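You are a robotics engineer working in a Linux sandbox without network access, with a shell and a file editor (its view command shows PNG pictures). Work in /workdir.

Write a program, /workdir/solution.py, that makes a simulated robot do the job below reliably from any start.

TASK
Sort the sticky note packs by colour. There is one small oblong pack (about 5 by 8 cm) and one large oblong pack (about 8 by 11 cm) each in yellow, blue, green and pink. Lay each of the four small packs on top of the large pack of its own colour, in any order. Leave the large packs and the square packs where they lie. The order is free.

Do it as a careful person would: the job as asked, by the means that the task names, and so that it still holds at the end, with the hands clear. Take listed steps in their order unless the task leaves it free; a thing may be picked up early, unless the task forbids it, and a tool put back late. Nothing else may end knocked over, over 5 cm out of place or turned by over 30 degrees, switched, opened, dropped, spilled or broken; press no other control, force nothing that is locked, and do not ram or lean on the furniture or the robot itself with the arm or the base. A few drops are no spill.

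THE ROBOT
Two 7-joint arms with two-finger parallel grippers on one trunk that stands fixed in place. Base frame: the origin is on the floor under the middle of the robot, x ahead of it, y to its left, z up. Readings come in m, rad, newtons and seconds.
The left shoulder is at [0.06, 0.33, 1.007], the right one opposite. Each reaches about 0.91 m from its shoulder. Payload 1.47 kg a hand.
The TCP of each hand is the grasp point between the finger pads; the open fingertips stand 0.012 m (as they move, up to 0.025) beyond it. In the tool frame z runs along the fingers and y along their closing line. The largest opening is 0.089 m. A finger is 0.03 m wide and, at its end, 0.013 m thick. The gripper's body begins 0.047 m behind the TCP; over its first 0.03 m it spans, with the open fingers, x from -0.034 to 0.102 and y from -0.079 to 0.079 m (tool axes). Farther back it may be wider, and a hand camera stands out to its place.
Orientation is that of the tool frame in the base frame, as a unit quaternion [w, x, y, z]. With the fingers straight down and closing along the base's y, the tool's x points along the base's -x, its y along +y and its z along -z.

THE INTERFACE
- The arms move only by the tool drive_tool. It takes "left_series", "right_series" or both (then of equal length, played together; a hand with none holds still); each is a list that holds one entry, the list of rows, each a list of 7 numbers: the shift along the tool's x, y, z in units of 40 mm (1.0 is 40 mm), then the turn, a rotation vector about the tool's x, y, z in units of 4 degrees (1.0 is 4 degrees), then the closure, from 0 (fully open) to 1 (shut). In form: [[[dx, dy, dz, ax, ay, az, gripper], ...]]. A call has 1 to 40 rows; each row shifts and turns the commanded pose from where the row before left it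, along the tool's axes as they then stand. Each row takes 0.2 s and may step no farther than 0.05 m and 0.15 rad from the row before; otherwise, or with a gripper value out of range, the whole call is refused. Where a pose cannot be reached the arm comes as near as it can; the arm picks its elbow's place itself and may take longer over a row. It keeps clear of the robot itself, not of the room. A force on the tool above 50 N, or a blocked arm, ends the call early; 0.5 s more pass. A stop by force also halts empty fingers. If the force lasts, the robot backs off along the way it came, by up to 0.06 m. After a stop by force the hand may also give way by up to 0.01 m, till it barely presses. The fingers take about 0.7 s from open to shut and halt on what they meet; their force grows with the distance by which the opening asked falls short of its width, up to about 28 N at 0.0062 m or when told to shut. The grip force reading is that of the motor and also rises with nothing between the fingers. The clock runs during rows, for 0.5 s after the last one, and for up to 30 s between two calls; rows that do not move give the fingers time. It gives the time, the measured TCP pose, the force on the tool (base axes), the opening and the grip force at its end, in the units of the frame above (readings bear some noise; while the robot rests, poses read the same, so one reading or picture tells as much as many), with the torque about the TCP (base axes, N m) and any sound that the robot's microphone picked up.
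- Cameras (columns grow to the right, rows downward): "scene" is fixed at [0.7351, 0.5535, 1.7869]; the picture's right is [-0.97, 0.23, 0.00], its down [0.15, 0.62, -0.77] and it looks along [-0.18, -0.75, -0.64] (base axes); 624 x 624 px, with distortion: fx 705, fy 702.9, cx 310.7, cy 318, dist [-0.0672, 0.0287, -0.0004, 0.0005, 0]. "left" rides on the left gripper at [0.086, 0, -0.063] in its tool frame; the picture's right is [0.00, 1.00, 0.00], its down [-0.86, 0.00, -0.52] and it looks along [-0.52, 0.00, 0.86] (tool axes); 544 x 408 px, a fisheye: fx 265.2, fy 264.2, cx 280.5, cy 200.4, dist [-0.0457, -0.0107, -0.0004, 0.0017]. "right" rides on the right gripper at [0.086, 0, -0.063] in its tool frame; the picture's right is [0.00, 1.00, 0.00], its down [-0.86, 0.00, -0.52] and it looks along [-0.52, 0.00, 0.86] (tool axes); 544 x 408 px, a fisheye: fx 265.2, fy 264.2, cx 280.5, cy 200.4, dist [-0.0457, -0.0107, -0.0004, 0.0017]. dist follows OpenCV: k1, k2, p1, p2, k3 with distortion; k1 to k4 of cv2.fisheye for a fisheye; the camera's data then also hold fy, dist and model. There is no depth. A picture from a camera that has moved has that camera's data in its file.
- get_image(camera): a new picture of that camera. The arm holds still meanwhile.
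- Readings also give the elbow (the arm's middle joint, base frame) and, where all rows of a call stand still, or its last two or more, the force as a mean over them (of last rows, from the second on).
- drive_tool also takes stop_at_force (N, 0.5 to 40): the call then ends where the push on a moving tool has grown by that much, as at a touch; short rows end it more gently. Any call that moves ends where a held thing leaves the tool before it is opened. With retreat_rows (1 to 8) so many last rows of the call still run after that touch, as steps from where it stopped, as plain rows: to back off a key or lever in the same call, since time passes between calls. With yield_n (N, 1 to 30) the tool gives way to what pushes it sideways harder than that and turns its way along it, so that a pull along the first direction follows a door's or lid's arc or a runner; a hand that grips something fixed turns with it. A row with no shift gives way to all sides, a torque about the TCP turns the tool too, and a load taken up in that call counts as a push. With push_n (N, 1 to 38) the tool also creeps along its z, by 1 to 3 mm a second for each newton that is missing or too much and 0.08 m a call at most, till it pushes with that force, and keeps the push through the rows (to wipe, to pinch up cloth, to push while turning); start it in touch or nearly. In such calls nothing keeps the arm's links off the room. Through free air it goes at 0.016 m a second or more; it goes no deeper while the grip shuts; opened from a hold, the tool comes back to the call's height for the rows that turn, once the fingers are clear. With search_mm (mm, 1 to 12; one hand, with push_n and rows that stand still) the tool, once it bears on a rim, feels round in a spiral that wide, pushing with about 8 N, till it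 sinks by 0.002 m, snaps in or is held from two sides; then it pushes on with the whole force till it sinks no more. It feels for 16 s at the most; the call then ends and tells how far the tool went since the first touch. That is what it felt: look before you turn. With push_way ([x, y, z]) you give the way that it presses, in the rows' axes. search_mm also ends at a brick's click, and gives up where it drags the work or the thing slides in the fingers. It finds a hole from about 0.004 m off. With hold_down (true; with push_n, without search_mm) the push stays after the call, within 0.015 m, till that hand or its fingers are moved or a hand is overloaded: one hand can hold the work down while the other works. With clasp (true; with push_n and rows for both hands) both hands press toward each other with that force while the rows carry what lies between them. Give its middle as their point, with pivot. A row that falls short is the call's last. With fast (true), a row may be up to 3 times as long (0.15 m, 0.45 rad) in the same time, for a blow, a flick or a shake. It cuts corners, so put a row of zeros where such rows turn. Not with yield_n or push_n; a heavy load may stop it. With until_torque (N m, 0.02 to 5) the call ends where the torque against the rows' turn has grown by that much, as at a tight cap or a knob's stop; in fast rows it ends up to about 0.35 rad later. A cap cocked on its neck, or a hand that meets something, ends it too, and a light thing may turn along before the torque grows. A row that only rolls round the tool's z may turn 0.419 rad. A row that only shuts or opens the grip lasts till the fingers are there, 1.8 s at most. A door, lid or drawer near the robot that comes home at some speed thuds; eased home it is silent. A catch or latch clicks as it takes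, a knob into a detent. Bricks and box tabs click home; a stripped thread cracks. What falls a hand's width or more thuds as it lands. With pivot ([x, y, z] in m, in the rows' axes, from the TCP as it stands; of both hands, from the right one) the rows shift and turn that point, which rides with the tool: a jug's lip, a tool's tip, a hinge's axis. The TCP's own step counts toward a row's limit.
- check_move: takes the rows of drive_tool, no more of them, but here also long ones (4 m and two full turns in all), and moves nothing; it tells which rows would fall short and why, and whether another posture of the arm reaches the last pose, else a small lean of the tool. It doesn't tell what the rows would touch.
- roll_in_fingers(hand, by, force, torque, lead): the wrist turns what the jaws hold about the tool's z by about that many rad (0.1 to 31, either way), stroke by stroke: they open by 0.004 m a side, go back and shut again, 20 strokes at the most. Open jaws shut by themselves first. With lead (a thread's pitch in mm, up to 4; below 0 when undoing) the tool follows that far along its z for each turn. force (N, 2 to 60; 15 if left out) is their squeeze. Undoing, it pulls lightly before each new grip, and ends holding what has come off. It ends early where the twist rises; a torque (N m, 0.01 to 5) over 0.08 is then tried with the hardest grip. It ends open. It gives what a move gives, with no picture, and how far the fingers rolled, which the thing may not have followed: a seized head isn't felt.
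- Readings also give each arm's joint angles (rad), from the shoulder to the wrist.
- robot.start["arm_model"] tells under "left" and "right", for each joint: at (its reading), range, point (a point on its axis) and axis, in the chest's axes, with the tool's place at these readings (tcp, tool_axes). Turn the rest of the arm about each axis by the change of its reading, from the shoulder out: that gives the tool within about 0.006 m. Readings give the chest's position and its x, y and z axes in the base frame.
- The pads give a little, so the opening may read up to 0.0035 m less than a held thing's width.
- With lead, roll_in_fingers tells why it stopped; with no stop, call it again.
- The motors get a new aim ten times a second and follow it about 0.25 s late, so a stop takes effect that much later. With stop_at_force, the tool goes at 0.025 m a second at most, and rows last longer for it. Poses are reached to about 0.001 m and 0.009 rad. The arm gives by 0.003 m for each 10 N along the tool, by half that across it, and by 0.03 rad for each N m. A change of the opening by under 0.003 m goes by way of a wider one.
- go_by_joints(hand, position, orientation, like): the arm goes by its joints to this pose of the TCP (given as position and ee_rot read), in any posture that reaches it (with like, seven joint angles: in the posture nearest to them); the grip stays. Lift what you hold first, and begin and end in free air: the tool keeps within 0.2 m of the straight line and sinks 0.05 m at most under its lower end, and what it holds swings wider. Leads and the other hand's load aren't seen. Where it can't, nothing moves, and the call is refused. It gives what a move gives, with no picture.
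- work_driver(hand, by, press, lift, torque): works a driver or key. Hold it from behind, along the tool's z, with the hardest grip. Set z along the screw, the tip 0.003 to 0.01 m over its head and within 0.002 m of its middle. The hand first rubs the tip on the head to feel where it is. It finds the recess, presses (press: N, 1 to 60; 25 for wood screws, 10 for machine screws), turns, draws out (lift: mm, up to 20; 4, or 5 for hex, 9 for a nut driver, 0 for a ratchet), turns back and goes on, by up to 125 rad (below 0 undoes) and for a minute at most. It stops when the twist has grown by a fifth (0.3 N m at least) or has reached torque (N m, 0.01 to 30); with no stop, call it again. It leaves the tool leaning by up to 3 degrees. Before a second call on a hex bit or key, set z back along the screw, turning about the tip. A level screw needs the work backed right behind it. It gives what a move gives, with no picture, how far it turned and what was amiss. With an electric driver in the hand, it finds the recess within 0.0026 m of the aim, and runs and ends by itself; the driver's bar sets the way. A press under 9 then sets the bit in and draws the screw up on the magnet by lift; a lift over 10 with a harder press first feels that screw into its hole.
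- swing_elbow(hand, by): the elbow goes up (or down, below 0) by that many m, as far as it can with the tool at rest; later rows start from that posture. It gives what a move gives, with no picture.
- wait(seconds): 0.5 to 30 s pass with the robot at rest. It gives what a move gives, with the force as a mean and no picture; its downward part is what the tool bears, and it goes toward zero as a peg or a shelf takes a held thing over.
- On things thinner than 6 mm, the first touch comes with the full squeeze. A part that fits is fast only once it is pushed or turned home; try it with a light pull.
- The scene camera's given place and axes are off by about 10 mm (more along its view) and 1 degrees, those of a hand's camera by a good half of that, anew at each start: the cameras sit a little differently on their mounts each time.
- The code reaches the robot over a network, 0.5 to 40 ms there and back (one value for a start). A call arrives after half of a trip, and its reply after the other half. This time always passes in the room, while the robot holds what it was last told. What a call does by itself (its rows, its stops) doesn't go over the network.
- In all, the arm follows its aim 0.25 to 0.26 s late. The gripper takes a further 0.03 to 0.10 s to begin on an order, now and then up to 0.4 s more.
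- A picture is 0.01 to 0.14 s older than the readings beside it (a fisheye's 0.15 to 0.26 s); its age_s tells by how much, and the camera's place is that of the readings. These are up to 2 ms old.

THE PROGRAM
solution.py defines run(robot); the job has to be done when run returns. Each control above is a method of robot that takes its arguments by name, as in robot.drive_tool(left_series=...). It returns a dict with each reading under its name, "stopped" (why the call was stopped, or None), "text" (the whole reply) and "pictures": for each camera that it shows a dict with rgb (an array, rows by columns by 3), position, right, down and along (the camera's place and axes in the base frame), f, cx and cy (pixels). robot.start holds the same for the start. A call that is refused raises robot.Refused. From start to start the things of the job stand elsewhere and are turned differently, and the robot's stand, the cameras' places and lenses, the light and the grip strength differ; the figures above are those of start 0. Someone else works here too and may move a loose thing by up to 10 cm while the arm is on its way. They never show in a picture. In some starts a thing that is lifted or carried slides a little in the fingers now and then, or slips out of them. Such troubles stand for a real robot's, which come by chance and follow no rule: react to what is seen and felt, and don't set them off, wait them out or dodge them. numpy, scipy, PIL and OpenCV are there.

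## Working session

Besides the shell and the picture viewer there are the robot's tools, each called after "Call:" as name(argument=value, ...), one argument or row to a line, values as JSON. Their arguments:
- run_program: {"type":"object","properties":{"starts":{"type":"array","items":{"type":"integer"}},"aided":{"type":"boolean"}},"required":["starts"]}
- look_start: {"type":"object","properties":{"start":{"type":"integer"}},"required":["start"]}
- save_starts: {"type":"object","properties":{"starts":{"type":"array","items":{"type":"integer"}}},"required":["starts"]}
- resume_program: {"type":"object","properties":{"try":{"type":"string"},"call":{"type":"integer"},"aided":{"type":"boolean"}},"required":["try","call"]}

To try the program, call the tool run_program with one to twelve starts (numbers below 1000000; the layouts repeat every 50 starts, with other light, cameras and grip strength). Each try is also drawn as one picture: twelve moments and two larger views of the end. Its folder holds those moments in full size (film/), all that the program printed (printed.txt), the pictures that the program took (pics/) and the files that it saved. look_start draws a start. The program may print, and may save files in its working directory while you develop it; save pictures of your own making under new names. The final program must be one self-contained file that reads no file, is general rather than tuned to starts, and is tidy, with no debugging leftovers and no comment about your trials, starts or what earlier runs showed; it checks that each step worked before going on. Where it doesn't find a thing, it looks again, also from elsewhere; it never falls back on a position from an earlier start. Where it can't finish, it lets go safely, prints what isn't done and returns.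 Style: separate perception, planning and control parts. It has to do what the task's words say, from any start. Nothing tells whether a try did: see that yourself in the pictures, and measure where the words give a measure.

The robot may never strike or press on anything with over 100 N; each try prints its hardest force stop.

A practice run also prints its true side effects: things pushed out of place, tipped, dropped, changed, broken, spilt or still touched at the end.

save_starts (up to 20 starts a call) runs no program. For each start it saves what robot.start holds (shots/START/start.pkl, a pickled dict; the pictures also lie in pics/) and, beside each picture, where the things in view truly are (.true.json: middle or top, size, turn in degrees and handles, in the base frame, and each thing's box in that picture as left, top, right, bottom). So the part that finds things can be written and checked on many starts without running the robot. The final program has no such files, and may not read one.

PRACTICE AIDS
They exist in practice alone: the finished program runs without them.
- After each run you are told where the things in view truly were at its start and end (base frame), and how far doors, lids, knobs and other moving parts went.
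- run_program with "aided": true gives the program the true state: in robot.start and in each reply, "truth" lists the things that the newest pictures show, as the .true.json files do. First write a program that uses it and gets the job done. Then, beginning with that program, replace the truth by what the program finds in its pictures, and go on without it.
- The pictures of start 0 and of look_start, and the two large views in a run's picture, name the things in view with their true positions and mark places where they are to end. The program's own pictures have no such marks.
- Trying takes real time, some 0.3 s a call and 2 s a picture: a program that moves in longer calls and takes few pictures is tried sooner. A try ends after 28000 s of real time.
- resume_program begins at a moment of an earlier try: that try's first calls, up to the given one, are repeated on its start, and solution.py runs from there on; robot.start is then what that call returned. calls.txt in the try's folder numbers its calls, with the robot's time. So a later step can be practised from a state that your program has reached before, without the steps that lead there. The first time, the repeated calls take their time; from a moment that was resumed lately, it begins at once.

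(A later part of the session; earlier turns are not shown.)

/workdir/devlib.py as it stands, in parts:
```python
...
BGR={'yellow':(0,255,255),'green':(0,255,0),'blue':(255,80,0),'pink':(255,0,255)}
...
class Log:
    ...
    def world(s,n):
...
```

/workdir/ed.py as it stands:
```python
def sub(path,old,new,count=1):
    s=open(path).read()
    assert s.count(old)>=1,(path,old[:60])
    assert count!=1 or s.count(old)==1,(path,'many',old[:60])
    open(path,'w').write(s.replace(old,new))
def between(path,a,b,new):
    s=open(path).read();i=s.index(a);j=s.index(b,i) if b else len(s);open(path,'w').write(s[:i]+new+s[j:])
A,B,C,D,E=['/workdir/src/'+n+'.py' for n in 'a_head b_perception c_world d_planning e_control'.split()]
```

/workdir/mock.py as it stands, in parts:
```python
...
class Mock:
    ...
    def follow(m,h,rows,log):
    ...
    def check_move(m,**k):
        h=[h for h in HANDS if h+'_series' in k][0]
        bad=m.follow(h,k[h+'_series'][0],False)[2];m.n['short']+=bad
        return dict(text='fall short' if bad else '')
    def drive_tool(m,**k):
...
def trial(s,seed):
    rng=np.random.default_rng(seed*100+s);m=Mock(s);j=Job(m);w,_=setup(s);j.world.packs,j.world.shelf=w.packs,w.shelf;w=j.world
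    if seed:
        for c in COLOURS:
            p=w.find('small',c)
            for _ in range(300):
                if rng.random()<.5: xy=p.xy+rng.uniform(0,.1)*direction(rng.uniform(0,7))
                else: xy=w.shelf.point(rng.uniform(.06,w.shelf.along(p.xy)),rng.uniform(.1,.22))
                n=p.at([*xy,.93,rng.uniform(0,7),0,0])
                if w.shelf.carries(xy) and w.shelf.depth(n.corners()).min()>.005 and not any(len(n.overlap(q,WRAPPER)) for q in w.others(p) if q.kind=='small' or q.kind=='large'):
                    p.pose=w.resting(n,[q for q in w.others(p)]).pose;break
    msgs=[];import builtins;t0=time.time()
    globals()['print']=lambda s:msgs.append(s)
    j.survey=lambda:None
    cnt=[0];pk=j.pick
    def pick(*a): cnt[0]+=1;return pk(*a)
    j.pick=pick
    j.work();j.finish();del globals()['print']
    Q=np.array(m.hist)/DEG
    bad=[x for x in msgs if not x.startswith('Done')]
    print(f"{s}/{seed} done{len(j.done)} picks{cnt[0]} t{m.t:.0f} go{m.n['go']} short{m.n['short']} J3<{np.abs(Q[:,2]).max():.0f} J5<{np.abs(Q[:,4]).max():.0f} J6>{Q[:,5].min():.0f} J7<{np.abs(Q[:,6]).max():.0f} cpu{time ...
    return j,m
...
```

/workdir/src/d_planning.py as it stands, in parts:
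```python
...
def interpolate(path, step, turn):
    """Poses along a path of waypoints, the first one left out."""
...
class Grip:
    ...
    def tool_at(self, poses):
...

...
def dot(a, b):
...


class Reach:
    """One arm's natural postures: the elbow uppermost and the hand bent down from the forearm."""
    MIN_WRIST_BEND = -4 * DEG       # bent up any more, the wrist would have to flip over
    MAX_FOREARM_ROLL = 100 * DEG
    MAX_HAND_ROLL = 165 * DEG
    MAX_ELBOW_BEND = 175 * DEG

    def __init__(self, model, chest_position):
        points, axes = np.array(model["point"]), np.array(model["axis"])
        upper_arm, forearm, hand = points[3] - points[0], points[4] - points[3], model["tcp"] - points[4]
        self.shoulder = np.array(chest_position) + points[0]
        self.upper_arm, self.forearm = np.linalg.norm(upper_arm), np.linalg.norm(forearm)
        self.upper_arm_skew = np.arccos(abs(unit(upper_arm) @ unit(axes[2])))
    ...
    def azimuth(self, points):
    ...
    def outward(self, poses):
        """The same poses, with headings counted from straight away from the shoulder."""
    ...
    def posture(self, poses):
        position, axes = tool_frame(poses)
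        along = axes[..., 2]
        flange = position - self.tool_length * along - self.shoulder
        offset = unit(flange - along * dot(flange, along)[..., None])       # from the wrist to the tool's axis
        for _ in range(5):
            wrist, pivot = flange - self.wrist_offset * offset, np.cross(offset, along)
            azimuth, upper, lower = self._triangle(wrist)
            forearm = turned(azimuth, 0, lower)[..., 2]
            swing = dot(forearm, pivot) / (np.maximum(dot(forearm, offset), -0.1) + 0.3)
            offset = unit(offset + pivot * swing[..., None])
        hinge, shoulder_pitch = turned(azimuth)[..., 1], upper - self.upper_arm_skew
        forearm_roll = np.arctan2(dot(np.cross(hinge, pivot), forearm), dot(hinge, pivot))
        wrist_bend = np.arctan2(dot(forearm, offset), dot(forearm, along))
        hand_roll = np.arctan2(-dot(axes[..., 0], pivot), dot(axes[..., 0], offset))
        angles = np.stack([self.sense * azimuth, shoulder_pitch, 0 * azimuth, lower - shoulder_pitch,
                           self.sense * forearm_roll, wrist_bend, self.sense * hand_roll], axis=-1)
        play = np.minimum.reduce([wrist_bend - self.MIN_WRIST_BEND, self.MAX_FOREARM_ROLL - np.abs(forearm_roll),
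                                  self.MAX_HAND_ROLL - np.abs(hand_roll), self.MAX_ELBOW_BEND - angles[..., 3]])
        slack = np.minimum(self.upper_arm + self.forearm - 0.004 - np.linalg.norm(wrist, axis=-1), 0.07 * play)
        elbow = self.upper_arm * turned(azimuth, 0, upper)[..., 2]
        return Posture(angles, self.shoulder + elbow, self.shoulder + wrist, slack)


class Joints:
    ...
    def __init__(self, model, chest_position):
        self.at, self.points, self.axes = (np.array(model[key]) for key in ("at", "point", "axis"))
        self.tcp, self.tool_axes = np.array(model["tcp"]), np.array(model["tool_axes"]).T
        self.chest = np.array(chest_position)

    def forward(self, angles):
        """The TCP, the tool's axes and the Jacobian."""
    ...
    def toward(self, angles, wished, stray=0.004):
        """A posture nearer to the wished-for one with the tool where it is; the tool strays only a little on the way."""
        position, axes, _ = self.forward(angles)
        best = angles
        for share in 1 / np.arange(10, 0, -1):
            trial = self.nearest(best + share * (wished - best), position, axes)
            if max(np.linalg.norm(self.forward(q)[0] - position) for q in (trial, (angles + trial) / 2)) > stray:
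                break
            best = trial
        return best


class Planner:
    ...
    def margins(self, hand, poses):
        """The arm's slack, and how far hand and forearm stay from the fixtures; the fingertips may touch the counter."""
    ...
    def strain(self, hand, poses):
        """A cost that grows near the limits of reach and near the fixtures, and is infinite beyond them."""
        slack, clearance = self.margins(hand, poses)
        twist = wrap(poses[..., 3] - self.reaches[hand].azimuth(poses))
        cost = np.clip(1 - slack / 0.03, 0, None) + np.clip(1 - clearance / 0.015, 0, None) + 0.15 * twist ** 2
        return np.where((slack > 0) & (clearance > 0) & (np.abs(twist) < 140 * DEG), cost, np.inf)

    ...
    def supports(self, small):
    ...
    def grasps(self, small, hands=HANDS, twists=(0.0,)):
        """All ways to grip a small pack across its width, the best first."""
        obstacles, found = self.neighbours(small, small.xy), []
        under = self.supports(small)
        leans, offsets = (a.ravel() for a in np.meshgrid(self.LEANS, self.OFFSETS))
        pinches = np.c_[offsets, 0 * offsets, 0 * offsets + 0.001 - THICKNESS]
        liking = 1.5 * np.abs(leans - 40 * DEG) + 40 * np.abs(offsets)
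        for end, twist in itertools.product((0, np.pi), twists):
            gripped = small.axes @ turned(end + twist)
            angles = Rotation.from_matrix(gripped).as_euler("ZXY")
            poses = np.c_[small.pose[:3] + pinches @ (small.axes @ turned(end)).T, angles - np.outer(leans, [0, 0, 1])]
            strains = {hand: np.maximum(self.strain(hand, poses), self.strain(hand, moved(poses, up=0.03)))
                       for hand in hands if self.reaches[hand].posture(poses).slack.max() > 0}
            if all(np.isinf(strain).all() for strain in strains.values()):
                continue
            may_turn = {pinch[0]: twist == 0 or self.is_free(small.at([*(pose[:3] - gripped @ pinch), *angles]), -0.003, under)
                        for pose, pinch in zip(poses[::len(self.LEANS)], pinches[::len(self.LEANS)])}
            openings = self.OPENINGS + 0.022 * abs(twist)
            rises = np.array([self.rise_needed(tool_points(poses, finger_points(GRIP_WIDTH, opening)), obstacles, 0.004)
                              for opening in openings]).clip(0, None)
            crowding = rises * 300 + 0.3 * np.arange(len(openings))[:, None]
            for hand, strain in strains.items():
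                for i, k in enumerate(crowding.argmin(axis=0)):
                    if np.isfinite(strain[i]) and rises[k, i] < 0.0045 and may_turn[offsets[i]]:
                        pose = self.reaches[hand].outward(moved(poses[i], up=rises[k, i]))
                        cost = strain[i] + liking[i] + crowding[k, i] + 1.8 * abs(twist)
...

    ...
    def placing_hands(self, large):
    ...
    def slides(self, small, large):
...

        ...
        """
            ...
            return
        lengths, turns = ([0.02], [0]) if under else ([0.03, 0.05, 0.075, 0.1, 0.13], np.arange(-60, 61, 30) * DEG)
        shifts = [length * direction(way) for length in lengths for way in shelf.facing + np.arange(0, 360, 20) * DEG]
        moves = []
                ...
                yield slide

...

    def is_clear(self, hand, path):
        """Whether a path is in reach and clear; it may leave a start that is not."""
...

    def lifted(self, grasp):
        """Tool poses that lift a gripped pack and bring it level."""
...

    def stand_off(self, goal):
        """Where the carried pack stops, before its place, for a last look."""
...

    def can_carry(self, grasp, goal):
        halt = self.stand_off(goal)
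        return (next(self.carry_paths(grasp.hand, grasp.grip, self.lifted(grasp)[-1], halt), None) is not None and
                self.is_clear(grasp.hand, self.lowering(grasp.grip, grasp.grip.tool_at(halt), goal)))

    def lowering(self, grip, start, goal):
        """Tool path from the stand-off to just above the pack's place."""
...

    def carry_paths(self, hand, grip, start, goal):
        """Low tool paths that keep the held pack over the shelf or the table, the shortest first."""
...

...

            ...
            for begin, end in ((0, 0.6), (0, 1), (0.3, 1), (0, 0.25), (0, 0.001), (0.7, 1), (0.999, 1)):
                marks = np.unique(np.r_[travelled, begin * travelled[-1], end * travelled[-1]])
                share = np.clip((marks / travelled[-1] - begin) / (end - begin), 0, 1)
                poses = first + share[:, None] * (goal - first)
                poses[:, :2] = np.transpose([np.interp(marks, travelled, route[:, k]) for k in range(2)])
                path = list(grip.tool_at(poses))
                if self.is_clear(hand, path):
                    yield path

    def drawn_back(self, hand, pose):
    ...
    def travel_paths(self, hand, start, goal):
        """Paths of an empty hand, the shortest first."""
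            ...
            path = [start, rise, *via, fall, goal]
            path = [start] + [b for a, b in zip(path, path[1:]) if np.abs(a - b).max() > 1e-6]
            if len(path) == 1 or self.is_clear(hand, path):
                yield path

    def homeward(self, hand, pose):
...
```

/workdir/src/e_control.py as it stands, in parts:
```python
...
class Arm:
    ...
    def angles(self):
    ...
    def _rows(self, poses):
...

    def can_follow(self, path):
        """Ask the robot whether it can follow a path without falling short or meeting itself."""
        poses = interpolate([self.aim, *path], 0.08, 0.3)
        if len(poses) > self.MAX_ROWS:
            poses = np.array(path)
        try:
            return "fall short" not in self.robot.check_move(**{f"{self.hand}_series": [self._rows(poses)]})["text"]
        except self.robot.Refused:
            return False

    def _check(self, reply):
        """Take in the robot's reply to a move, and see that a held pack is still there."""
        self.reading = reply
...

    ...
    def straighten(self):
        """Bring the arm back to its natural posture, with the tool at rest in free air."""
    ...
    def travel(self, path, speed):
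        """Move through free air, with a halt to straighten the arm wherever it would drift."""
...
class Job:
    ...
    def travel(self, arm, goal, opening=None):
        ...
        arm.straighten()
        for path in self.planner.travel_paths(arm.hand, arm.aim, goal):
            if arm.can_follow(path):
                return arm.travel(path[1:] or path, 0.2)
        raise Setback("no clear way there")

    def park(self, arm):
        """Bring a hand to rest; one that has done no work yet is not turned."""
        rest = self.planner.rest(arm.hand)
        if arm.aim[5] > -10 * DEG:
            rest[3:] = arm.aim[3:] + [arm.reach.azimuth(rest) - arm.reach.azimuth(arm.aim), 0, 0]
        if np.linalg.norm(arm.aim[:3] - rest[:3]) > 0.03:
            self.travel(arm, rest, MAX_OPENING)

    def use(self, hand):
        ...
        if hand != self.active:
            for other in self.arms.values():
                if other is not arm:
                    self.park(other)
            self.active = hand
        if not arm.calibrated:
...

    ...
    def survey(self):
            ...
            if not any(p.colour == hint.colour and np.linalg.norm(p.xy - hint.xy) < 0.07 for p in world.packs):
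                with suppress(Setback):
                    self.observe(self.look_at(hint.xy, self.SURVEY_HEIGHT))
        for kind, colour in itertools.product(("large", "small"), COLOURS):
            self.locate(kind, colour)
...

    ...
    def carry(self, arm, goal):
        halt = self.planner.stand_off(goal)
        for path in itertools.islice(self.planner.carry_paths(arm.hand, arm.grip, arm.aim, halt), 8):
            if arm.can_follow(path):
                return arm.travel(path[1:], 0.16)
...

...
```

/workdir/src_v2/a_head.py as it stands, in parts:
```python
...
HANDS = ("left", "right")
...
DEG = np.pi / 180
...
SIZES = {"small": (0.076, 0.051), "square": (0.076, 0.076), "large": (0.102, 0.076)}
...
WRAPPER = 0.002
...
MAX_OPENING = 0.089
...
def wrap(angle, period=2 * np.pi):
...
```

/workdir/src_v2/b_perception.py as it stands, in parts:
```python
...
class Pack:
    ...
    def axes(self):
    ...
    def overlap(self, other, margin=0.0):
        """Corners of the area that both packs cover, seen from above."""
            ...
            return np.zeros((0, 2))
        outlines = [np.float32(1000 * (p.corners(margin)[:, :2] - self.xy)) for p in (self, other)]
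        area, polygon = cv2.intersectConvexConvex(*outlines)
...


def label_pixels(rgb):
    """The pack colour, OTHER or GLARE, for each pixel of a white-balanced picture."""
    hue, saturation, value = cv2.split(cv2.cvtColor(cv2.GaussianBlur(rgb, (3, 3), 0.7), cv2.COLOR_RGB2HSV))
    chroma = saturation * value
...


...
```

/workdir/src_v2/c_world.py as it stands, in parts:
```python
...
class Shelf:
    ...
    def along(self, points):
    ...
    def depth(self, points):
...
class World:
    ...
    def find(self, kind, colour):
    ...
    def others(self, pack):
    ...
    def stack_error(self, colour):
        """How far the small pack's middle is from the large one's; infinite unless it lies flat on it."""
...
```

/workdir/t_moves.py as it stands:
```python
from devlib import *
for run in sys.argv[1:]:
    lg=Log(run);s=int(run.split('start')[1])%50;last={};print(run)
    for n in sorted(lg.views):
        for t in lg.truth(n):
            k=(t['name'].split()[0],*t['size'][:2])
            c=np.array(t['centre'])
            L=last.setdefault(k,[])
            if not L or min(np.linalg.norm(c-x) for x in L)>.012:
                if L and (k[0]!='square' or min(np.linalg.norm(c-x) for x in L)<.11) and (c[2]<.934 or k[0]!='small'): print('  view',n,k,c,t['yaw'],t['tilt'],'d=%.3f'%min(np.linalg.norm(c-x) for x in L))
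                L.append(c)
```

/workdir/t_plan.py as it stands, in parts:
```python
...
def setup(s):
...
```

```bash
cat /tmp/m_a.txt /tmp/m_b.txt | cut -c1-220
```

```text
Done: each small pack lies on the large pack of its colour.
0/0 done4 picks4 t110 go13 short0 J3<23 J5<97 J6>3 J7<167 cpu14 []
Done: each small pack lies on the large pack of its colour.
1/0 done4 picks4 t118 go18 short0 J3<36 J5<84 J6>-7 J7<154 cpu14 []
yellow: no way to take hold of the small pack
yellow: no way to take hold of the small pack
yellow: no way to take hold of the small pack
Not done: no small pack was seen on its large pack for yellow.
2/0 done3 picks4 t119 go12 short0 J3<26 J5<77 J6>6 J7<156 cpu19 []
Done: each small pack lies on the large pack of its colour.
3/0 done4 picks4 t119 go18 short0 J3<35 J5<83 J6>-6 J7<143 cpu15 []
Done: each small pack lies on the large pack of its colour.
4/0 done4 picks4 t120 go16 short0 J3<32 J5<83 J6>-7 J7<156 cpu12 []
Done: each small pack lies on the large pack of its colour.
5/0 done4 picks4 t124 go19 short0 J3<27 J5<74 J6>-3 J7<126 cpu15 []
Done: each small pack lies on the large pack of its colour.
6/0 done4 picks4 t131 go27 short0 J3<84 J5<95 J6>-14 J7<149 cpu15 []
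Done: each small pack lies on the large pack of its colour.
7/0 done4 picks4 t123 go17 short0 J3<27 J5<74 J6>-3 J7<134 cpu13 []
Done: each small pack lies on the large pack of its colour.
8/0 done4 picks4 t138 go29 short0 J3<60 J5<92 J6>-15 J7<158 cpu13 []
Done: each small pack lies on the large pack of its colour.
9/0 done4 picks4 t131 go25 short0 J3<60 J5<92 J6>-15 J7<153 cpu15 []
pink: no clear way there
pink: no clear way there
pink: no clear way there
pink: no clear way there
pink: no clear way there
pink: no clear way there
pink: no clear way there
pink: no clear way there
pink: no clear way there
pink: no clear way there
pink: no clear way there
pink: no clear way there
pink: no clear way there
pink: no clear way there
pink: no clear way there
pink: no clear way there
pink: no clear way there
pink: no clear way there
pink: no clear way there
pink: no clear way there
pink: no clear way there
pink: no clear way there
pink: no clear way there
pink: no clear way there
green: no clear way there
green: no clear way there
green: no clear way there
green: no clear way there
green: no clear way there
green: no clear way there
green: no clear way there
green: no clear way there
green: no clear way there
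green: no clear way there
green: no clear way there
green: no clear way there
green: no clear way there
green: no clear way there
green: no clear way there
green: no clear way there
green: no clear way there
green: no clear way there
green: no clear way there
green: no clear way there
green: no clear way there
green: no clear way there
green: no clear way there
green: no clear way there
blue: no clear way there
blue: no clear way there
blue: no clear way there
blue: no clear way there
blue: no clear way there
blue: no clear way there
blue: no clear way there
blue: no clear way there
blue: no clear way there
blue: no clear way there
blue: no clear way there
blue: no clear way there
blue: no clear way there
blue: no clear way there
blue: no clear way there
blue: no clear way there
blue: no clear way there
blue: no clear way there
blue: no clear way there
blue: no clear way there
blue: no clear way there
blue: no clear way there
blue: no clear way there
blue: no clear way there
yellow: no clear way there
yellow: no clear way there
yellow: no clear way there
yellow: no clear way there
yellow: no clear way there
yellow: no clear way there
yellow: no clear way there
yellow: no clear way there
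yellow: no clear way there
yellow: no clear way there
yellow: no clear way there
yellow: no clear way there
yellow: no clear way there
yellow: no clear way there
yellow: no clear way there
yellow: no clear way there
yellow: no clear way there
yellow: no clear way there
yellow: no clear way there
yellow: no clear way there
yellow: no clear way there
yellow: no clear way there
yellow: no clear way there
yellow: no clear way there
pink: no clear way there
pink: no clear way there
pink: no clear way there
pink: no clear way there
pink: no clear way there
pink: no clear way there
pink: no clear way there
pink: no clear way there
pink: no clear way there
pink: no clear way there
pink: no clear way there
pink: no clear way there
pink: no clear way there
pink: no clear way there
pink: no clear way there
pink: no clear way there
pink: no clear way there
pink: no clear way there
pink: no clear way there
pink: no clear way there
pink: no clear way there
pink: no clear way there
pink: no clear way there
pink: no clear way there
green: no clear way there
green: no clear way there
green: no clear way there
green: no clear way there
green: no clear way there
green: no clear way there
green: no clear way there
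green: no clear way there
green: no clear way there
green: no clear way there
green: no clear way there
green: no clear way there
green: no clear way there
green: no clear way there
green: no clear way there
green: no clear way there
green: no clear way there
green: no clear way there
green: no clear way there
green: no clear way there
green: no clear way there
green: no clear way there
green: no clear way there
green: no clear way there
blue: no clear way there
blue: no clear way there
blue: no clear way there
blue: no clear way there
blue: no clear way there
blue: no clear way there
blue: no clear way there
blue: no clear way there
blue: no clear way there
blue: no clear way there
blue: no clear way there
blue: no clear way there
blue: no clear way there
blue: no clear way there
blue: no clear way there
blue: no clear way there
blue: no clear way there
blue: no clear way there
blue: no clear way there
blue: no clear way there
blue: no clear way there
blue: no clear way there
blue: no clear way there
blue: no clear way there
yellow: no clear way there
yellow: no clear way there
yellow: no clear way there
yellow: no clear way there
yellow: no clear way there
yellow: no clear way there
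yellow: no clear way there
yellow: no clear way there
yellow: no clear way there
yellow: no clear way there
yellow: no clear way there
yellow: no clear way there
yellow: no clear way there
yellow: no clear way there
yellow: no clear way there
yellow: no clear way there
yellow: no clear way there
yellow: no clear way there
yellow: no clear way there
yellow: no clear way there
yellow: no clear way there
yellow: no clear way there
yellow: no clear way there
yellow: no clear way there
pink: no clear way there
pink: no clear way there
pink: no clear way there
pink: no clear way there
pink: no clear way there
pink: no clear way there
pink: no clear way there
pink: no clear way there
pink: no clear way there
pink: no clear way there
pink: no clear way there
pink: no clear way there
pink: no clear way there
pink: no clear way there
pink: no clear way there
pink: no clear way there
pink: no clear way there
pink: no clear way there
pink: no clear way there
pink: no clear way there
pink: no clear way there
pink: no clear way there
pink: no clear way there
pink: no clear way there
green: no clear way there
green: no clear way there
green: no clear way there
green: no clear way there
green: no clear way there
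green: no clear way there
green: no clear way there
green: no clear way there
green: no clear way there
green: no clear way there
green: no clear way there
green: no clear way there
green: no clear way there
green: no clear way there
green: no clear way there
green: no clear way there
green: no clear way there
green: no clear way there
green: no clear way there
green: no clear way there
green: no clear way there
green: no clear way there
green: no clear way there
green: no clear way there
blue: no clear way there
blue: no clear way there
blue: no clear way there
blue: no clear way there
blue: no clear way there
blue: no clear way there
blue: no clear way there
blue: no clear way there
blue: no clear way there
blue: no clear way there
blue: no clear way there
blue: no clear way there
blue: no clear way there
blue: no clear way there
blue: no clear way there
blue: no clear way there
blue: no clear way there
blue: no clear way there
blue: no clear way there
blue: no clear way there
blue: no clear way there
blue: no clear way there
blue: no clear way there
blue: no clear way there
yellow: no clear way there
yellow: no clear way there
yellow: no clear way there
yellow: no clear way there
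yellow: no clear way there
yellow: no clear way there
yellow: no clear way there
yellow: no clear way there
yellow: no clear way there
yellow: no clear way there
yellow: no clear way there
yellow: no clear way there
yellow: no clear way there
yellow: no clear way there
yellow: no clear way there
yellow: no clear way there
yellow: no clear way there
yellow: no clear way there
yellow: no clear way there
yellow: no clear way there
yellow: no clear way there
yellow: no clear way there
yellow: no clear way there
yellow: no clear way there
The left hand could not be drawn back: no clear way there
Not done: no small pack was seen on its large pack for yellow, blue, green, pink.
10/0 done0 picks0 t12 go9 short1440 J3<5 J5<2 J6>105 J7<152 cpu193 []
Done: each small pack lies on the large pack of its colour.
11/0 done4 picks4 t144 go32 short0 J3<67 J5<93 J6>-15 J7<150 cpu15 []
Done: each small pack lies on the large pack of its colour.
12/0 done4 picks4 t147 go31 short0 J3<27 J5<73 J6>-3 J7<156 cpu16 []
Done: each small pack lies on the large pack of its colour.
13/0 done4 picks4 t125 go24 short0 J3<59 J5<92 J6>-15 J7<126 cpu15 []
Done: each small pack lies on the large pack of its colour.
14/0 done4 picks5 t175 go35 short0 J3<25 J5<67 J6>-0 J7<171 cpu32 []
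Done: each small pack lies on the large pack of its colour.
15/0 done4 picks4 t123 go22 short0 J3<61 J5<92 J6>-15 J7<141 cpu15 []
Done: each small pack lies on the large pack of its colour.
16/0 done4 picks4 t134 go24 short0 J3<63 J5<92 J6>-15 J7<159 cpu14 []
```

```bash
kill -- -$(cat /tmp/bash_jobs.1000/b900468d54ac/pid) 2>/dev/null; cd /workdir; cat runs/*/trace.txt | grep "! check" | sed -e 's/.*(row [0-9]*: //' -e 's/short by [0-9.]* m and [0-9.]* rad//' | sort | uniq -c | sort -rn | head -20; grep -h "^[0-9]*/0" /tmp/m_b.txt | tail -n +3 | cut -c1-150
```

```text
     32 joint 7 at its end (1 is at the shoulder); ; another posture of the arm reaches the last pose)
     11 joint 1 at its end (1 is at the shoulder); ; another posture of the arm reaches the last pose)
     10 joint 6 at its end (1 is at the shoulder); ; another posture of the arm reaches the last pose)
      7 joint 6, 7 at its end (1 is at the shoulder); ; another posture of the arm reaches the last pose)
      2 joint 5, 6, 7 at its end (1 is at the shoulder); ; another posture of the arm reaches the last pose)
      1 joint 5, 6 at its end (1 is at the shoulder); ; another posture of the arm reaches the last pose)
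```

```bash
cd /workdir && export OMP_NUM_THREADS=1 OPENBLAS_NUM_THREADS=1 && sed -i "s/globals()\['print'\]=lambda s:msgs.append(s)/_p=builtins.print;builtins.print=lambda s:msgs.append(s)/; s/del globals()\['print'\]/builtins.print=_p/" mock.py && cat > /tmp/d1.py <<'E'
import sys;sys.path.insert(0,'/workdir')
from mock import *
np.set_printoptions(linewidth=200,suppress=True,precision=2)
for s in range(30):
    m=Mock(s);print(s,*[(np.array(m.start[h+'_joint angles'])/DEG).round().astype(int) for h in HANDS],*[np.array(m.start[h+'_position']) for h in HANDS]) if s in(2,10,14,17,25,26,27,28,29) else 0
s=10;m=Mock(s);j=Job(m);w,_=setup(s);j.world.packs,j.world.shelf=w.packs,w.shelf
for h,a in j.arms.items():
    print(h,a.aim,a.reach.posture(a.aim).angles/DEG)
    a.straighten();print(a.angles/DEG)
    rest=j.planner.rest(h);rest[3:]=a.aim[3:]+[a.reach.azimuth(rest)-a.reach.azimuth(a.aim),0,0];print(rest,a.reach.posture(rest).angles/DEG)
    for p in j.planner.travel_paths(h,a.aim,rest):
        print(len(p),m.follow(h,a._rows(interpolate([a.aim,*p],.08,.3)),False)[::2])
E
python3 /tmp/d1.py
```

```text
2 [  48   -5    4   87    0   98 -127] [-60 -37  24 118  14  97 141] [ 0.32 -0.01  1.18] [ 0.34 -0.44  1.14]
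10 [  80  -63  -37  109  -39  121 -142] [-58 -38  17 109  10 107 138] [0.34 0.4  1.16] [ 0.29 -0.45  1.2 ]
14 [  72  -41  -34  103  -23  111 -144] [  43  -10    6   87    1  103 -132] [0.35 0.3  1.2 ] [ 0.32 -0.03  1.21]
17 [  83  -63  -36  106  -40  124 -140] [-55 -42  24 112  17 107 148] [0.34 0.4  1.17] [ 0.32 -0.37  1.18]
25 [  39    2    7   85    0   93 -134] [-61 -43  26 112  18 107 143] [ 0.39 -0.01  1.14] [ 0.32 -0.39  1.18]
26 [  44    2    3   93    0   85 -133] [-65 -19  28 103   9  94 142] [ 0.39 -0.03  1.1 ] [ 0.39 -0.51  1.15]
27 [-85 -11  -3  94  -1  97  92] [  42    2    4   87    0   91 -133] [0.07 0.73 1.18] [0.39 0.02 1.14]
28 [-56 -24  20  99   8 104 145] [  51   -2    5   90    0   91 -124] [0.36 0.47 1.2 ] [0.32 0.05 1.14]
29 [  51    4    6   74    0  103 -123] [-55 -24  14 114   6  89 138] [ 0.32 -0.06  1.2 ] [ 0.35 -0.54  1.12]
left [ 0.36  0.4   1.14 -3.14  0.    0.  ] [-14.34 -32.08   0.   114.23   0.    97.86 165.66]
[171.84 -89.2    1.27  90.08  17.48 177.1    9.35]
[ 0.39  0.48  1.21  3.34  0.01 -0.03] [-25.75 -14.81   0.    87.05   0.21 109.66 165.86]
2 (array([ 2.65, -1.14, -0.21,  0.86,  0.67,  3.11,  0.26]), np.True_)
3 (array([ 2.54, -1.15, -0.43,  1.  ,  1.4 ,  3.11,  0.79]), np.True_)
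3 (array([ 2.58, -1.2 , -0.36,  1.11,  1.48,  3.11,  0.96]), np.True_)
4 (array([ 2.54, -1.15, -0.43,  1.  ,  1.4 ,  3.11,  0.79]), np.True_)
5 (array([ 2.76, -1.27, -0.14,  1.24,  1.63,  3.11,  1.41]), np.True_)
right [ 0.31 -0.45  1.17 -3.14  0.    0.  ] [-26.48 -35.06  -0.   109.77   0.   105.3  153.52]
[-32.77 -35.16   3.45 109.75   2.06 105.35 150.59]
[ 0.39 -0.48  1.21 -3.14 -0.   -0.  ] [-26.05 -16.58  -0.    89.2    0.   107.38 153.87]
2 (array([-0.58, -0.29,  0.09,  1.56,  0.03,  1.87,  2.66]), False)
3 (array([-0.58, -0.29,  0.09,  1.56,  0.03,  1.87,  2.66]), False)
3 (array([-0.58, -0.29,  0.09,  1.56,  0.03,  1.87,  2.66]), False)
4 (array([-0.58, -0.29,  0.09,  1.56,  0.03,  1.87,  2.66]), False)
5 (array([-0.58, -0.29,  0.09,  1.56,  0.03,  1.87,  2.66]), False)
```

```bash
cd /workdir && export OMP_NUM_THREADS=1 OPENBLAS_NUM_THREADS=1 && python3 - <<'E'
from ed import *
sub(D,'''        hand_roll = np.arctan2(-dot(axes[..., 0], pivot), dot(axes[..., 0], offset))
''','''        twist = poses[..., 3] - self.azimuth(poses)
        hand_roll = wrap(np.arctan2(-dot(axes[..., 0], pivot), dot(axes[..., 0], offset)) + twist) - twist
''')
sub(D,'MAX_HAND_ROLL = 165 * DEG','MAX_HAND_ROLL = 160 * DEG')
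sub(D,'''        slack, clearance = self.margins(hand, poses)
        twist = wrap(poses[..., 3] - self.reaches[hand].azimuth(poses))
''','''        poses = self.reaches[hand].outward(poses)
        slack, clearance = self.margins(hand, poses)
        twist = poses[..., 3] - self.reaches[hand].azimuth(poses)
''')
sub(D,'self.reaches[hand].posture(poses).slack.max() > 0}','self.reaches[hand].posture(self.reaches[hand].outward(poses)).slack.max() > 0}')
sub(D,'''        self.at, self.points, self.axes = (np.array(model[key]) for key in ("at", "point", "axis"))
''','''        self.at, self.points, self.axes = (np.array(model[key]) for key in ("at", "point", "axis"))
        self.low, self.high = np.transpose(model["range"]) + [[6 * DEG], [-6 * DEG]]
''')
sub(D,'''            if max(np.linalg.norm(self.forward(q)[0] - position) for q in (trial, (angles + trial) / 2)) > stray:
                break
''','''            off = max(np.linalg.norm(self.forward(q)[0] - position) for q in (trial, (angles + trial) / 2))
            if off > stray or (trial < np.minimum(self.low, angles)).any() or (trial > np.maximum(self.high, angles)).any():
                break
''')
between(D,'    def is_clear(self, hand, path):','    def lifted','''    def is_clear(self, hand, path, spare=0.0):
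        """Whether a path is in reach, if need be with slack to spare, and clear; it may leave a start that is not."""
        slack, clearance = self.margins(hand, np.concatenate([path[:1], interpolate(path, 0.015, 0.1)]))
        return (slack.min() > min(spare, slack[0], max(slack[-1], 0)) - 0.002
                and clearance.min() > min(0, clearance[0]) - 0.002)

    def clear_paths(self, hand, paths):
        """Those of the paths that are clear; first the ones that keep the arm well within its limits."""
        tight = []
        for path in paths:
            if self.is_clear(hand, path, spare=0.018):
                yield path
            elif self.is_clear(hand, path):
                tight.append(path)
        yield from tight

''')
between(D,'    def can_carry(self','    def lowering','''    def can_carry(self, grasp, goal):
        paths = self.carry_paths(grasp.hand, grasp.grip, self.lifted(grasp)[-1], self.stand_off(goal))
        path = next((path for path in paths if self.is_clear(grasp.hand, path)), None)
        return path is not None and self.is_clear(grasp.hand, self.lowering(grasp.grip, path[-1], goal))

''')
sub(D,'''                marks = np.unique(np.r_[travelled, begin * travelled[-1], end * travelled[-1]])
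''','''                marks = np.unique(np.r_[travelled, np.array([begin, end]) * travelled[-1], np.arange(0, travelled[-1] - 0.03, 0.06)])
''')
sub(D,'''                path = list(grip.tool_at(poses))
                if self.is_clear(hand, path):
                    yield path
''','''                poses[:, [2, 4, 5]] = goal[[2, 4, 5]]
                yield [start, *grip.tool_at(self.tipped(hand, grip, poses[1:]))]

    def tipped(self, hand, grip, poses):
        """Poses of a carried pack, tipped forward where the wrist would be nearly straight and there is room for it."""
        tools = grip.tool_at(poses)
        bend, room = self.reaches[hand].posture(tools).angles[:, 5], self.margins(hand, tools)[1]
        pitch = np.clip(np.minimum(22 * DEG - bend, room / 0.17), 0, 22 * DEG)
        return poses + np.outer(pitch, [0, 0, SIZES["small"][0] / 2, 0, 0, 1])
''')
sub(D,'''            path = [start] + [b for a, b in zip(path, path[1:]) if np.abs(a - b).max() > 1e-6]
            if len(path) == 1 or self.is_clear(hand, path):
                yield path
''','''            yield [start] + [b for a, b in zip(path, path[1:-1]) if np.abs(a - b).max() > 1e-6 < np.abs(b - goal).max()] + [goal]
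''')
sub(E,'''        for path in self.planner.travel_paths(arm.hand, arm.aim, goal):
            if arm.can_follow(path):
                return arm.travel(path[1:] or path, 0.2)
''','''        for path in self.planner.clear_paths(arm.hand, self.planner.travel_paths(arm.hand, arm.aim, goal)):
            if arm.can_follow(path):
                return arm.travel(path[1:], 0.2)
''')
sub(E,'''        halt = self.planner.stand_off(goal)
        for path in itertools.islice(self.planner.carry_paths(arm.hand, arm.grip, arm.aim, halt), 8):
''','''        paths = self.planner.carry_paths(arm.hand, arm.grip, arm.aim, self.planner.stand_off(goal))
        for path in itertools.islice(self.planner.clear_paths(arm.hand, paths), 8):
''')
between(E,'    def park(self, arm):','    def use','''    def park(self, arm):
        rest = self.planner.rest(arm.hand)
        if np.linalg.norm(arm.aim[:3] - rest[:3]) > 0.03:
            self.travel(arm, rest, MAX_OPENING)

''')
sub(E,'''            for other in self.arms.values():
                if other is not arm:
                    self.park(other)
''','''            with suppress(Setback):
                self.park(next(other for other in self.arms.values() if other is not arm))
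''')
between(E,'    def can_follow(self, path):','    def _check','''    def can_follow(self, path):
        """Ask the robot whether it can follow a path without meeting itself; halts on the way keep the joints in range."""
        poses = interpolate([self.aim, *path], 0.08, 0.3)
        if len(poses) > self.MAX_ROWS:
            poses = np.array(path)
        try:
            answer = self.robot.check_move(**{f"{self.hand}_series": [self._rows(poses)]})["text"]
        except self.robot.Refused:
            return False
        return "fall short" not in answer or "at its end" in answer

''')
sub('mock.py',"text='fall short' if bad else ''","text='fall short at its end' if bad else ''")
E
sed -i 's/^    j.work();j.finish()/    Job.ATTEMPTS=8;Job.ROUNDS=1;j.work();j.finish()/' mock.py
cat > mk.sh <<'E'
#!/bin/sh
# mk.sh seeds starts... : runs the kinematic mock on two cores
export OMP_NUM_THREADS=1 OPENBLAS_NUM_THREADS=1
cd /workdir; S=$1; shift
echo "$@" | tr ' ' '\n' | timeout 560 xargs -P2 -I{} python3 mock.py "$S" {} 2>&1 | sort -n | cut -c1-230
E
chmod +x mk.sh; ./mk.sh [0] $(seq 0 29)
```

```text
0/0 done4 picks4 t115 go12 short0 J3<24 J5<97 J6>4 J7<164 cpu15 []
1/0 done4 picks4 t116 go13 short0 J3<24 J5<80 J6>8 J7<154 cpu15 []
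2/0 done3 picks4 t112 go9 short0 J3<25 J5<77 J6>6 J7<156 cpu10 ['Not done: no small pack was seen on its large pack for yellow.', 'yellow: no way to take hold of the small pack']
3/0 done4 picks4 t114 go11 short0 J3<24 J5<80 J6>8 J7<143 cpu11 []
4/0 done4 picks4 t115 go10 short0 J3<24 J5<80 J6>8 J7<156 cpu12 []
5/0 done4 picks4 t128 go19 short0 J3<25 J5<74 J6>2 J7<124 cpu14 []
6/0 done4 picks4 t115 go12 short0 J3<25 J5<89 J6>8 J7<149 cpu12 []
7/0 done4 picks4 t122 go15 short0 J3<23 J5<74 J6>2 J7<132 cpu17 []
8/0 done4 picks4 t129 go19 short0 J3<24 J5<89 J6>6 J7<158 cpu14 []
9/0 done4 picks4 t121 go14 short0 J3<25 J5<87 J6>4 J7<153 cpu15 []
10/0 done4 picks4 t123 go15 short0 J3<32 J5<107 J6>-3 J7<166 cpu14 []
11/0 done4 picks4 t130 go18 short0 J3<27 J5<88 J6>4 J7<150 cpu16 []
12/0 done4 picks4 t147 go27 short0 J3<24 J5<76 J6>2 J7<156 cpu18 []
13/0 done4 picks4 t115 go12 short0 J3<23 J5<87 J6>4 J7<125 cpu14 []
14/0 done4 picks5 t164 go24 short0 J3<25 J5<65 J6>9 J7<165 cpu44 []
15/0 done4 picks4 t112 go9 short0 J3<24 J5<89 J6>7 J7<141 cpu13 []
16/0 done4 picks4 t127 go15 short0 J3<22 J5<89 J6>7 J7<159 cpu15 []
17/0 done4 picks4 t150 go27 short0 J3<74 J5<91 J6>9 J7<167 cpu27 []
18/0 done4 picks4 t113 go10 short0 J3<21 J5<80 J6>8 J7<146 cpu14 []
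19/0 done4 picks4 t115 go11 short0 J3<24 J5<89 J6>8 J7<146 cpu11 []
20/0 done4 picks4 t124 go17 short0 J3<24 J5<76 J6>9 J7<155 cpu12 []
21/0 done4 picks4 t136 go23 short0 J3<26 J5<76 J6>2 J7<132 cpu15 []
22/0 done4 picks4 t129 go19 short0 J3<26 J5<75 J6>2 J7<123 cpu11 []
23/0 done4 picks4 t130 go17 short0 J3<24 J5<80 J6>8 J7<160 cpu14 []
24/0 done4 picks4 t148 go29 short0 J3<25 J5<76 J6>2 J7<146 cpu15 []
25/0 done4 picks4 t135 go18 short0 J3<23 J5<83 J6>17 J7<165 cpu13 []
26/0 done4 picks4 t148 go22 short0 J3<32 J5<97 J6>4 J7<148 cpu17 []
27/0 done4 picks4 t124 go16 short0 J3<24 J5<89 J6>4 J7<131 cpu10 []
28/0 done4 picks4 t119 go13 short0 J3<23 J5<88 J6>4 J7<149 cpu12 []
29/0 done4 picks4 t118 go9 short0 J3<25 J5<77 J6>3 J7<141 cpu11 []
```

```bash
cd /workdir && export OMP_NUM_THREADS=1 OPENBLAS_NUM_THREADS=1 && cat > /tmp/d2.py <<'E'
import sys;sys.path.insert(0,'/workdir')
from mock import *
np.set_printoptions(linewidth=200,suppress=True,precision=2)
out=[]
def wrapf(cls,n):
    f=getattr(cls,n)
    def g(self,*a,**k):
        try: r=f(self,*a,**k)
        except Setback as e: out.append(f'{n} RAISED {e}');raise
        if n=='next_step': out.append(f'step {a[0].colour} {type(r).__name__} {r and r.hand} {r and (r.pose*[1,1,1,57.3,57.3,57.3])} {getattr(r,"spot",None)}')
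        elif n=='release': out.append(f'released {a[1]} err {self.world.stack_error(a[1]):.4f}')
        elif n=='travel': 
            Q=np.array(self.robot.hist[last[0]:] or [np.zeros(7)])/DEG;last[0]=len(self.robot.hist)
            if np.abs(Q[:,2]).max()>40 or np.abs(Q[:,4]).max()>100: out.append(f'travel {self.hand} to {self.aim*[1,1,1,57.3,57.3,57.3]} {Q[0].round()} worst {Q[np.abs(Q[:,2]).argmax()].round()} {Q[np.abs(Q[:,4]).argmax()].round()}')
        return r
    setattr(cls,n,g)
last=[0]
wrapf(Job,'next_step');wrapf(Job,'release');wrapf(Arm,'travel');wrapf(Job,'transfer')
for a in sys.argv[1:]:
    s,seed=map(int,a.split('/'));out.clear();last[0]=0;trial(s,seed)
    p=None
    for o in out:
        if o!=p: print('  ',o[:220])
        p=o
E
python3 /tmp/d2.py 2/0 17/0 10/0
```

```text
2/0 done3 picks4 t112 go9 short0 J3<25 J5<77 J6>6 J7<156 cpu9 ['Not done: no small pack was seen on its large pack for yellow.', 'yellow: no way to take hold of the small pack']
   step pink Transfer right [  0.64  -0.02   0.92 -36.     0.   -40.  ] None
   released pink err 0.0000
   step green Transfer right [  0.86  -0.4    0.92 -39.     0.   -40.  ] None
   released green err 0.0000
   step blue Transfer right [  0.78  -0.54   0.93 -63.    -0.45 -41.43] None
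   released blue err 0.0000
   step yellow Transfer right [  0.55  -0.18   0.92  42.     0.   -40.  ] None
   released yellow err inf
   step yellow NoneType None None None
17/0 done4 picks4 t150 go27 short0 J3<74 J5<91 J6>9 J7<167 cpu19 []
   step pink Transfer right [  0.68   0.03   0.92 -40.     0.   -40.  ] None
   released pink err 0.0000
   step green Slide right [  0.94  -0.28   0.93 -16.86   0.   -55.  ] None
   step green Transfer right [  0.91  -0.27   0.92 -11.     0.   -50.  ] None
   travel right to [  0.87  -0.26   0.98 -11.     0.   -50.  ] [  1.  50.   9.  59. -57.  28.  62.] worst [-34.  72.  74.  56. -35.  40. -40.] [  1.  50.   9.  59. -57.  28.  62.]
   step green Transfer right [  0.91  -0.27   0.92 -11.     0.   -50.  ] None
   released green err 0.0000
   step blue Transfer right [  0.85  -0.4    0.93 -41.23   2.78 -41.87] None
   released blue err 0.0000
   step yellow Transfer right [  0.63  -0.11   0.92  50.     0.   -35.  ] None
   released yellow err 0.0000
10/0 done4 picks4 t123 go15 short0 J3<32 J5<107 J6>-3 J7<166 cpu8 []
   step pink Transfer right [  0.58   0.03   0.92 -31.     0.   -40.  ] None
   released pink err 0.0000
   step green Transfer right [  0.88  -0.36   0.92 -43.     0.   -50.  ] None
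   released green err 0.0000
   travel right to [  0.53  -0.63   0.99 -42.28   0.   -35.  ] [-31. -13. -11. 143. -25.  14.  28.] worst [-31. -13. -11. 143. -25.  14.  28.] [ -43.   12.   -7.  117. -107.   -3.  107.]
   step blue Transfer right [  0.78  -0.47   0.93 -63.    -0.45 -41.43] None
   released blue err 0.0000
   step yellow Transfer right [  0.56  -0.14   0.92  53.     0.   -35.  ] None
   released yellow err 0.0000
```

```bash
cd /workdir && export OMP_NUM_THREADS=1 OPENBLAS_NUM_THREADS=1 && cat > /tmp/d3.py <<'E'
import sys;sys.path.insert(0,'/workdir')
from mock import *
np.set_printoptions(linewidth=200,suppress=True,precision=4)
j,m=trial(2,0);w=j.world
for c in ('yellow','blue'):
    for k in ('small','large'): print(c,k,w.find(k,c).pose)
s=w.find('small','yellow')
for p in w.others(s):
    if len(s.overlap(p,WRAPPER)): print(p.kind,p.colour,s.overlap(p,WRAPPER))
E
python3 /tmp/d3.py
```

```text
2/0 done3 picks4 t112 go9 short0 J3<25 J5<77 J6>6 J7<156 cpu8 ['Not done: no small pack was seen on its large pack for yellow.', 'yellow: no way to take hold of the small pack']
yellow small [ 0.709  -0.629   0.93   -0.6632  0.      0.    ]
yellow large [ 0.709 -0.629  0.93  -2.234  0.     0.   ]
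blue small [ 0.609  -0.718   0.94   -1.0472 -0.      0.    ]
blue large [ 0.609  -0.718   0.93   -2.2689  0.      0.    ]
```

```bash
cd /workdir && export OMP_NUM_THREADS=1 OPENBLAS_NUM_THREADS=1 && python3 - <<'E'
from ed import *
between(B,'        outlines = [np.float32(1000','\n\ndef label_pixels','''        polygon, border = (pack.corners(margin)[:, :2].tolist() for pack in (self, other))
        for (ax, ay), (bx, by) in zip(border, border[1:] + border[:1]):
            depths = [(bx - ax) * (y - ay) - (by - ay) * (x - ax) for x, y in polygon]
            corners, polygon = list(zip(polygon, depths)), []
            for (p, p_depth), (q, q_depth) in zip(corners, corners[1:] + corners[:1]):
                if p_depth > 0:
                    polygon.append(p)
                if (p_depth > 0) != (q_depth > 0):
                    polygon.append([a + (b - a) * p_depth / (p_depth - q_depth) for a, b in zip(p, q)])
        return np.reshape(polygon, (-1, 2))
''')
sub(D,'np.arange(-60, 61, 30) * DEG)\n        shifts','np.array([0, -30, 30]) * DEG)\n        shifts')
E
./mk.sh [1] $(seq 0 29)
```

```text
0/1 done4 picks4 t114 go14 short0 J3<24 J5<72 J6>5 J7<163 cpu10 []
1/1 done4 picks4 t115 go12 short0 J3<24 J5<64 J6>8 J7<154 cpu10 []
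2/1 done4 picks4 t109 go11 short0 J3<25 J5<60 J6>6 J7<154 cpu10 []
3/1 done4 picks4 t115 go12 short0 J3<24 J5<62 J6>8 J7<143 cpu11 []
4/1 done4 picks4 t118 go15 short0 J3<24 J5<69 J6>4 J7<156 cpu9 []
5/1 done4 picks4 t122 go17 short0 J3<26 J5<72 J6>2 J7<124 cpu9 []
6/1 done4 picks4 t128 go18 short0 J3<25 J5<65 J6>12 J7<149 cpu10 []
7/1 done4 picks4 t142 go20 short0 J3<23 J5<74 J6>2 J7<132 cpu12 []
8/1 done4 picks4 t114 go14 short0 J3<24 J5<75 J6>2 J7<158 cpu8 []
9/1 done4 picks4 t108 go9 short0 J3<24 J5<73 J6>12 J7<154 cpu9 []
10/1 done4 picks4 t128 go17 short0 J3<32 J5<60 J6>4 J7<166 cpu12 []
11/1 done4 picks4 t132 go22 short0 J3<25 J5<87 J6>5 J7<150 cpu12 []
12/1 done4 picks4 t132 go21 short0 J3<25 J5<60 J6>2 J7<156 cpu10 []
13/1 done4 picks4 t107 go6 short0 J3<20 J5<69 J6>4 J7<125 cpu10 []
14/1 done3 picks11 t240 go13 short0 J3<25 J5<63 J6>8 J7<165 cpu260 ['Not done: no small pack was seen on its large pack for pink.']
15/1 done4 picks4 t123 go13 short0 J3<24 J5<88 J6>4 J7<142 cpu12 []
16/1 done4 picks4 t125 go16 short0 J3<24 J5<81 J6>2 J7<159 cpu10 []
17/1 done3 picks3 t118 go25 short0 J3<33 J5<74 J6>12 J7<166 cpu19 ['Not done: no small pack was seen on its large pack for green.', 'green: no way to take hold of the small pack']
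18/1 done4 picks4 t104 go8 short0 J3<25 J5<64 J6>8 J7<148 cpu10 []
19/1 done4 picks4 t126 go19 short0 J3<24 J5<70 J6>2 J7<146 cpu10 []
20/1 done4 picks4 t126 go19 short0 J3<26 J5<73 J6>10 J7<155 cpu11 []
21/1 done4 picks4 t141 go21 short0 J3<26 J5<73 J6>12 J7<131 cpu19 []
22/1 done4 picks4 t131 go24 short0 J3<26 J5<53 J6>2 J7<123 cpu12 []
23/1 done4 picks4 t125 go13 short0 J3<24 J5<61 J6>8 J7<160 cpu12 []
24/1 done4 picks4 t122 go17 short0 J3<22 J5<71 J6>2 J7<147 cpu12 []
25/1 done4 picks4 t126 go18 short0 J3<24 J5<76 J6>15 J7<165 cpu12 []
26/1 done4 picks4 t123 go12 short0 J3<24 J5<75 J6>12 J7<148 cpu12 []
27/1 done3 picks3 t101 go16 short0 J3<24 J5<64 J6>4 J7<131 cpu8 ['Not done: no small pack was seen on its large pack for blue.', 'blue: no way to take hold of the small pack']
28/1 done4 picks4 t109 go10 short0 J3<23 J5<70 J6>4 J7<149 cpu10 []
29/1 done4 picks4 t113 go11 short0 J3<24 J5<61 J6>6 J7<142 cpu9 []
```

```bash
cd /workdir && export OMP_NUM_THREADS=1 OPENBLAS_NUM_THREADS=1 && cat > /tmp/d4.py <<'E'
import sys;sys.path.insert(0,'/workdir')
from mock import *
np.set_printoptions(linewidth=200,suppress=True,precision=3)
class Stop(Exception):pass
ns=Job.next_step;cnt={}
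def g(j,small,large):
    r=ns(j,small,large);w=j.world;sh=w.shelf;pl=j.planner
    cnt[small.colour]=cnt.get(small.colour,0)+1
    if r is None or cnt[small.colour]>4:
        sys.stdout.write(f"{small.colour} {small.pose*[1,1,1,57.3,57.3,57.3]} along {sh.along(small.xy):.3f} depth {sh.depth(small.xy):.3f} facing {sh.facing/DEG:.0f} r {[round(np.linalg.norm(small.xy-x.shoulder[:2]),3) for x in pl.reaches.values()]} large r {[round(np.linalg.norm(large.xy-x.shoulder[:2]),3) for x in pl.reaches.values()]} supports {[(p.kind,p.colour) for p in pl.supports(small)]} grasps {len(pl.grasps(small,twists=pl.TWISTS))} takers {pl.placing_hands(large)} step {r}\n")
        if r is None or cnt[small.colour]>6: raise Stop
    return r
Job.next_step=g
import builtins;P=builtins.print
for a in sys.argv[1:]:
    cnt.clear()
    try: trial(*map(int,a.split('/')))
    except Stop: builtins.print=P
E
timeout 500 python3 /tmp/d4.py 17/1 27/1 14/1 | cut -c1-700
```

```text
green [  0.977  -0.27    0.93  289.621   0.      0.   ] along 0.744 depth 0.067 facing -46 r [np.float64(1.096), np.float64(0.919)] large r [np.float64(1.128), np.float64(0.624)] supports [] grasps 0 takers ['right'] step None
blue [ 0.704  0.517  0.93  71.885  0.     0.   ] along 0.561 depth 0.041 facing -1 r [np.float64(0.67), np.float64(1.064)] large r [np.float64(0.631), np.float64(0.87)] supports [] grasps 0 takers ['left', 'right'] step None
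pink [ 0.476  0.392  0.93  40.003  0.     0.   ] along 0.630 depth 0.470 facing -1 r [np.float64(0.421), np.float64(0.833)] large r [np.float64(0.968), np.float64(0.835)] supports [] grasps 333 takers ['right'] step Transfer(grasp=Grasp(hand='left', grip=Grip(lean=np.float64(0.6108652381980153), pinch=array([ 0.   ,  0.   , -0.009])), pose=array([ 0.476,  0.392,  0.921,  0.698,  0.   , -0.611]), opening=np.float64(0.078), cost=np.float64(0.28075894655015887)), spot=array([0.476, 0.392, 0.93 , 0.698, 0.   , 0.   ]))
pink [ 0.476  0.392  0.93  40.003  0.     0.   ] along 0.630 depth 0.470 facing -1 r [np.float64(0.421), np.float64(0.833)] large r [np.float64(0.968), np.float64(0.835)] supports [] grasps 333 takers ['right'] step Transfer(grasp=Grasp(hand='left', grip=Grip(lean=np.float64(0.6108652381980153), pinch=array([ 0.   ,  0.   , -0.009])), pose=array([ 0.476,  0.392,  0.921,  0.698,  0.   , -0.611]), opening=np.float64(0.078), cost=np.float64(0.28075894655015887)), spot=array([0.476, 0.392, 0.93 , 0.698, 0.   , 0.   ]))
pink [ 0.476  0.392  0.93  40.003  0.     0.   ] along 0.630 depth 0.470 facing -1 r [np.float64(0.421), np.float64(0.833)] large r [np.float64(0.968), np.float64(0.835)] supports [] grasps 333 takers ['right'] step Transfer(grasp=Grasp(hand='left', grip=Grip(lean=np.float64(0.6108652381980153), pinch=array([ 0.   ,  0.   , -0.009])), pose=array([ 0.476,  0.392,  0.921,  0.698,  0.   , -0.611]), opening=np.float64(0.078), cost=np.float64(0.28075897344441714)), spot=array([0.476, 0.392, 0.93 , 0.698, 0.   , 0.   ]))
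```

```bash
cd /workdir && export OMP_NUM_THREADS=1 OPENBLAS_NUM_THREADS=1 && cat > /tmp/d5.py <<'E'
import sys;sys.path.insert(0,'/workdir')
from mock import *
def draw(w,pl,name):
    im=np.full((560,1000,3),255,np.uint8);sh=w.shelf
    f=lambda p:np.int32(np.c_[900-sh.along(p)*800,20+sh.depth(p)*800])
    for p in w.packs: cv2.polylines(im,[f(p.corners(WRAPPER))],True,tuple(int(.8*x) for x in BGR[p.colour]),2 if p.kind=='small' else 1)
    cv2.line(im,(0,20),(1000,20),(0,0,0));cv2.line(im,(0,212),(1000,212),(150,150,150));cv2.imwrite(name,im)
class Stop(Exception):pass
ns=Job.next_step
def g(j,small,large):
    r=ns(j,small,large)
    if r is None: draw(j.world,j.planner,'view/plan.png');raise Stop
    return r
Job.next_step=g
try: trial(*map(int,sys.argv[1].split('/')))
except Stop: pass
E
python3 /tmp/d5.py 27/1; python3 t_moves.py 2>/dev/null | head -20
```

```text
(no output)
```

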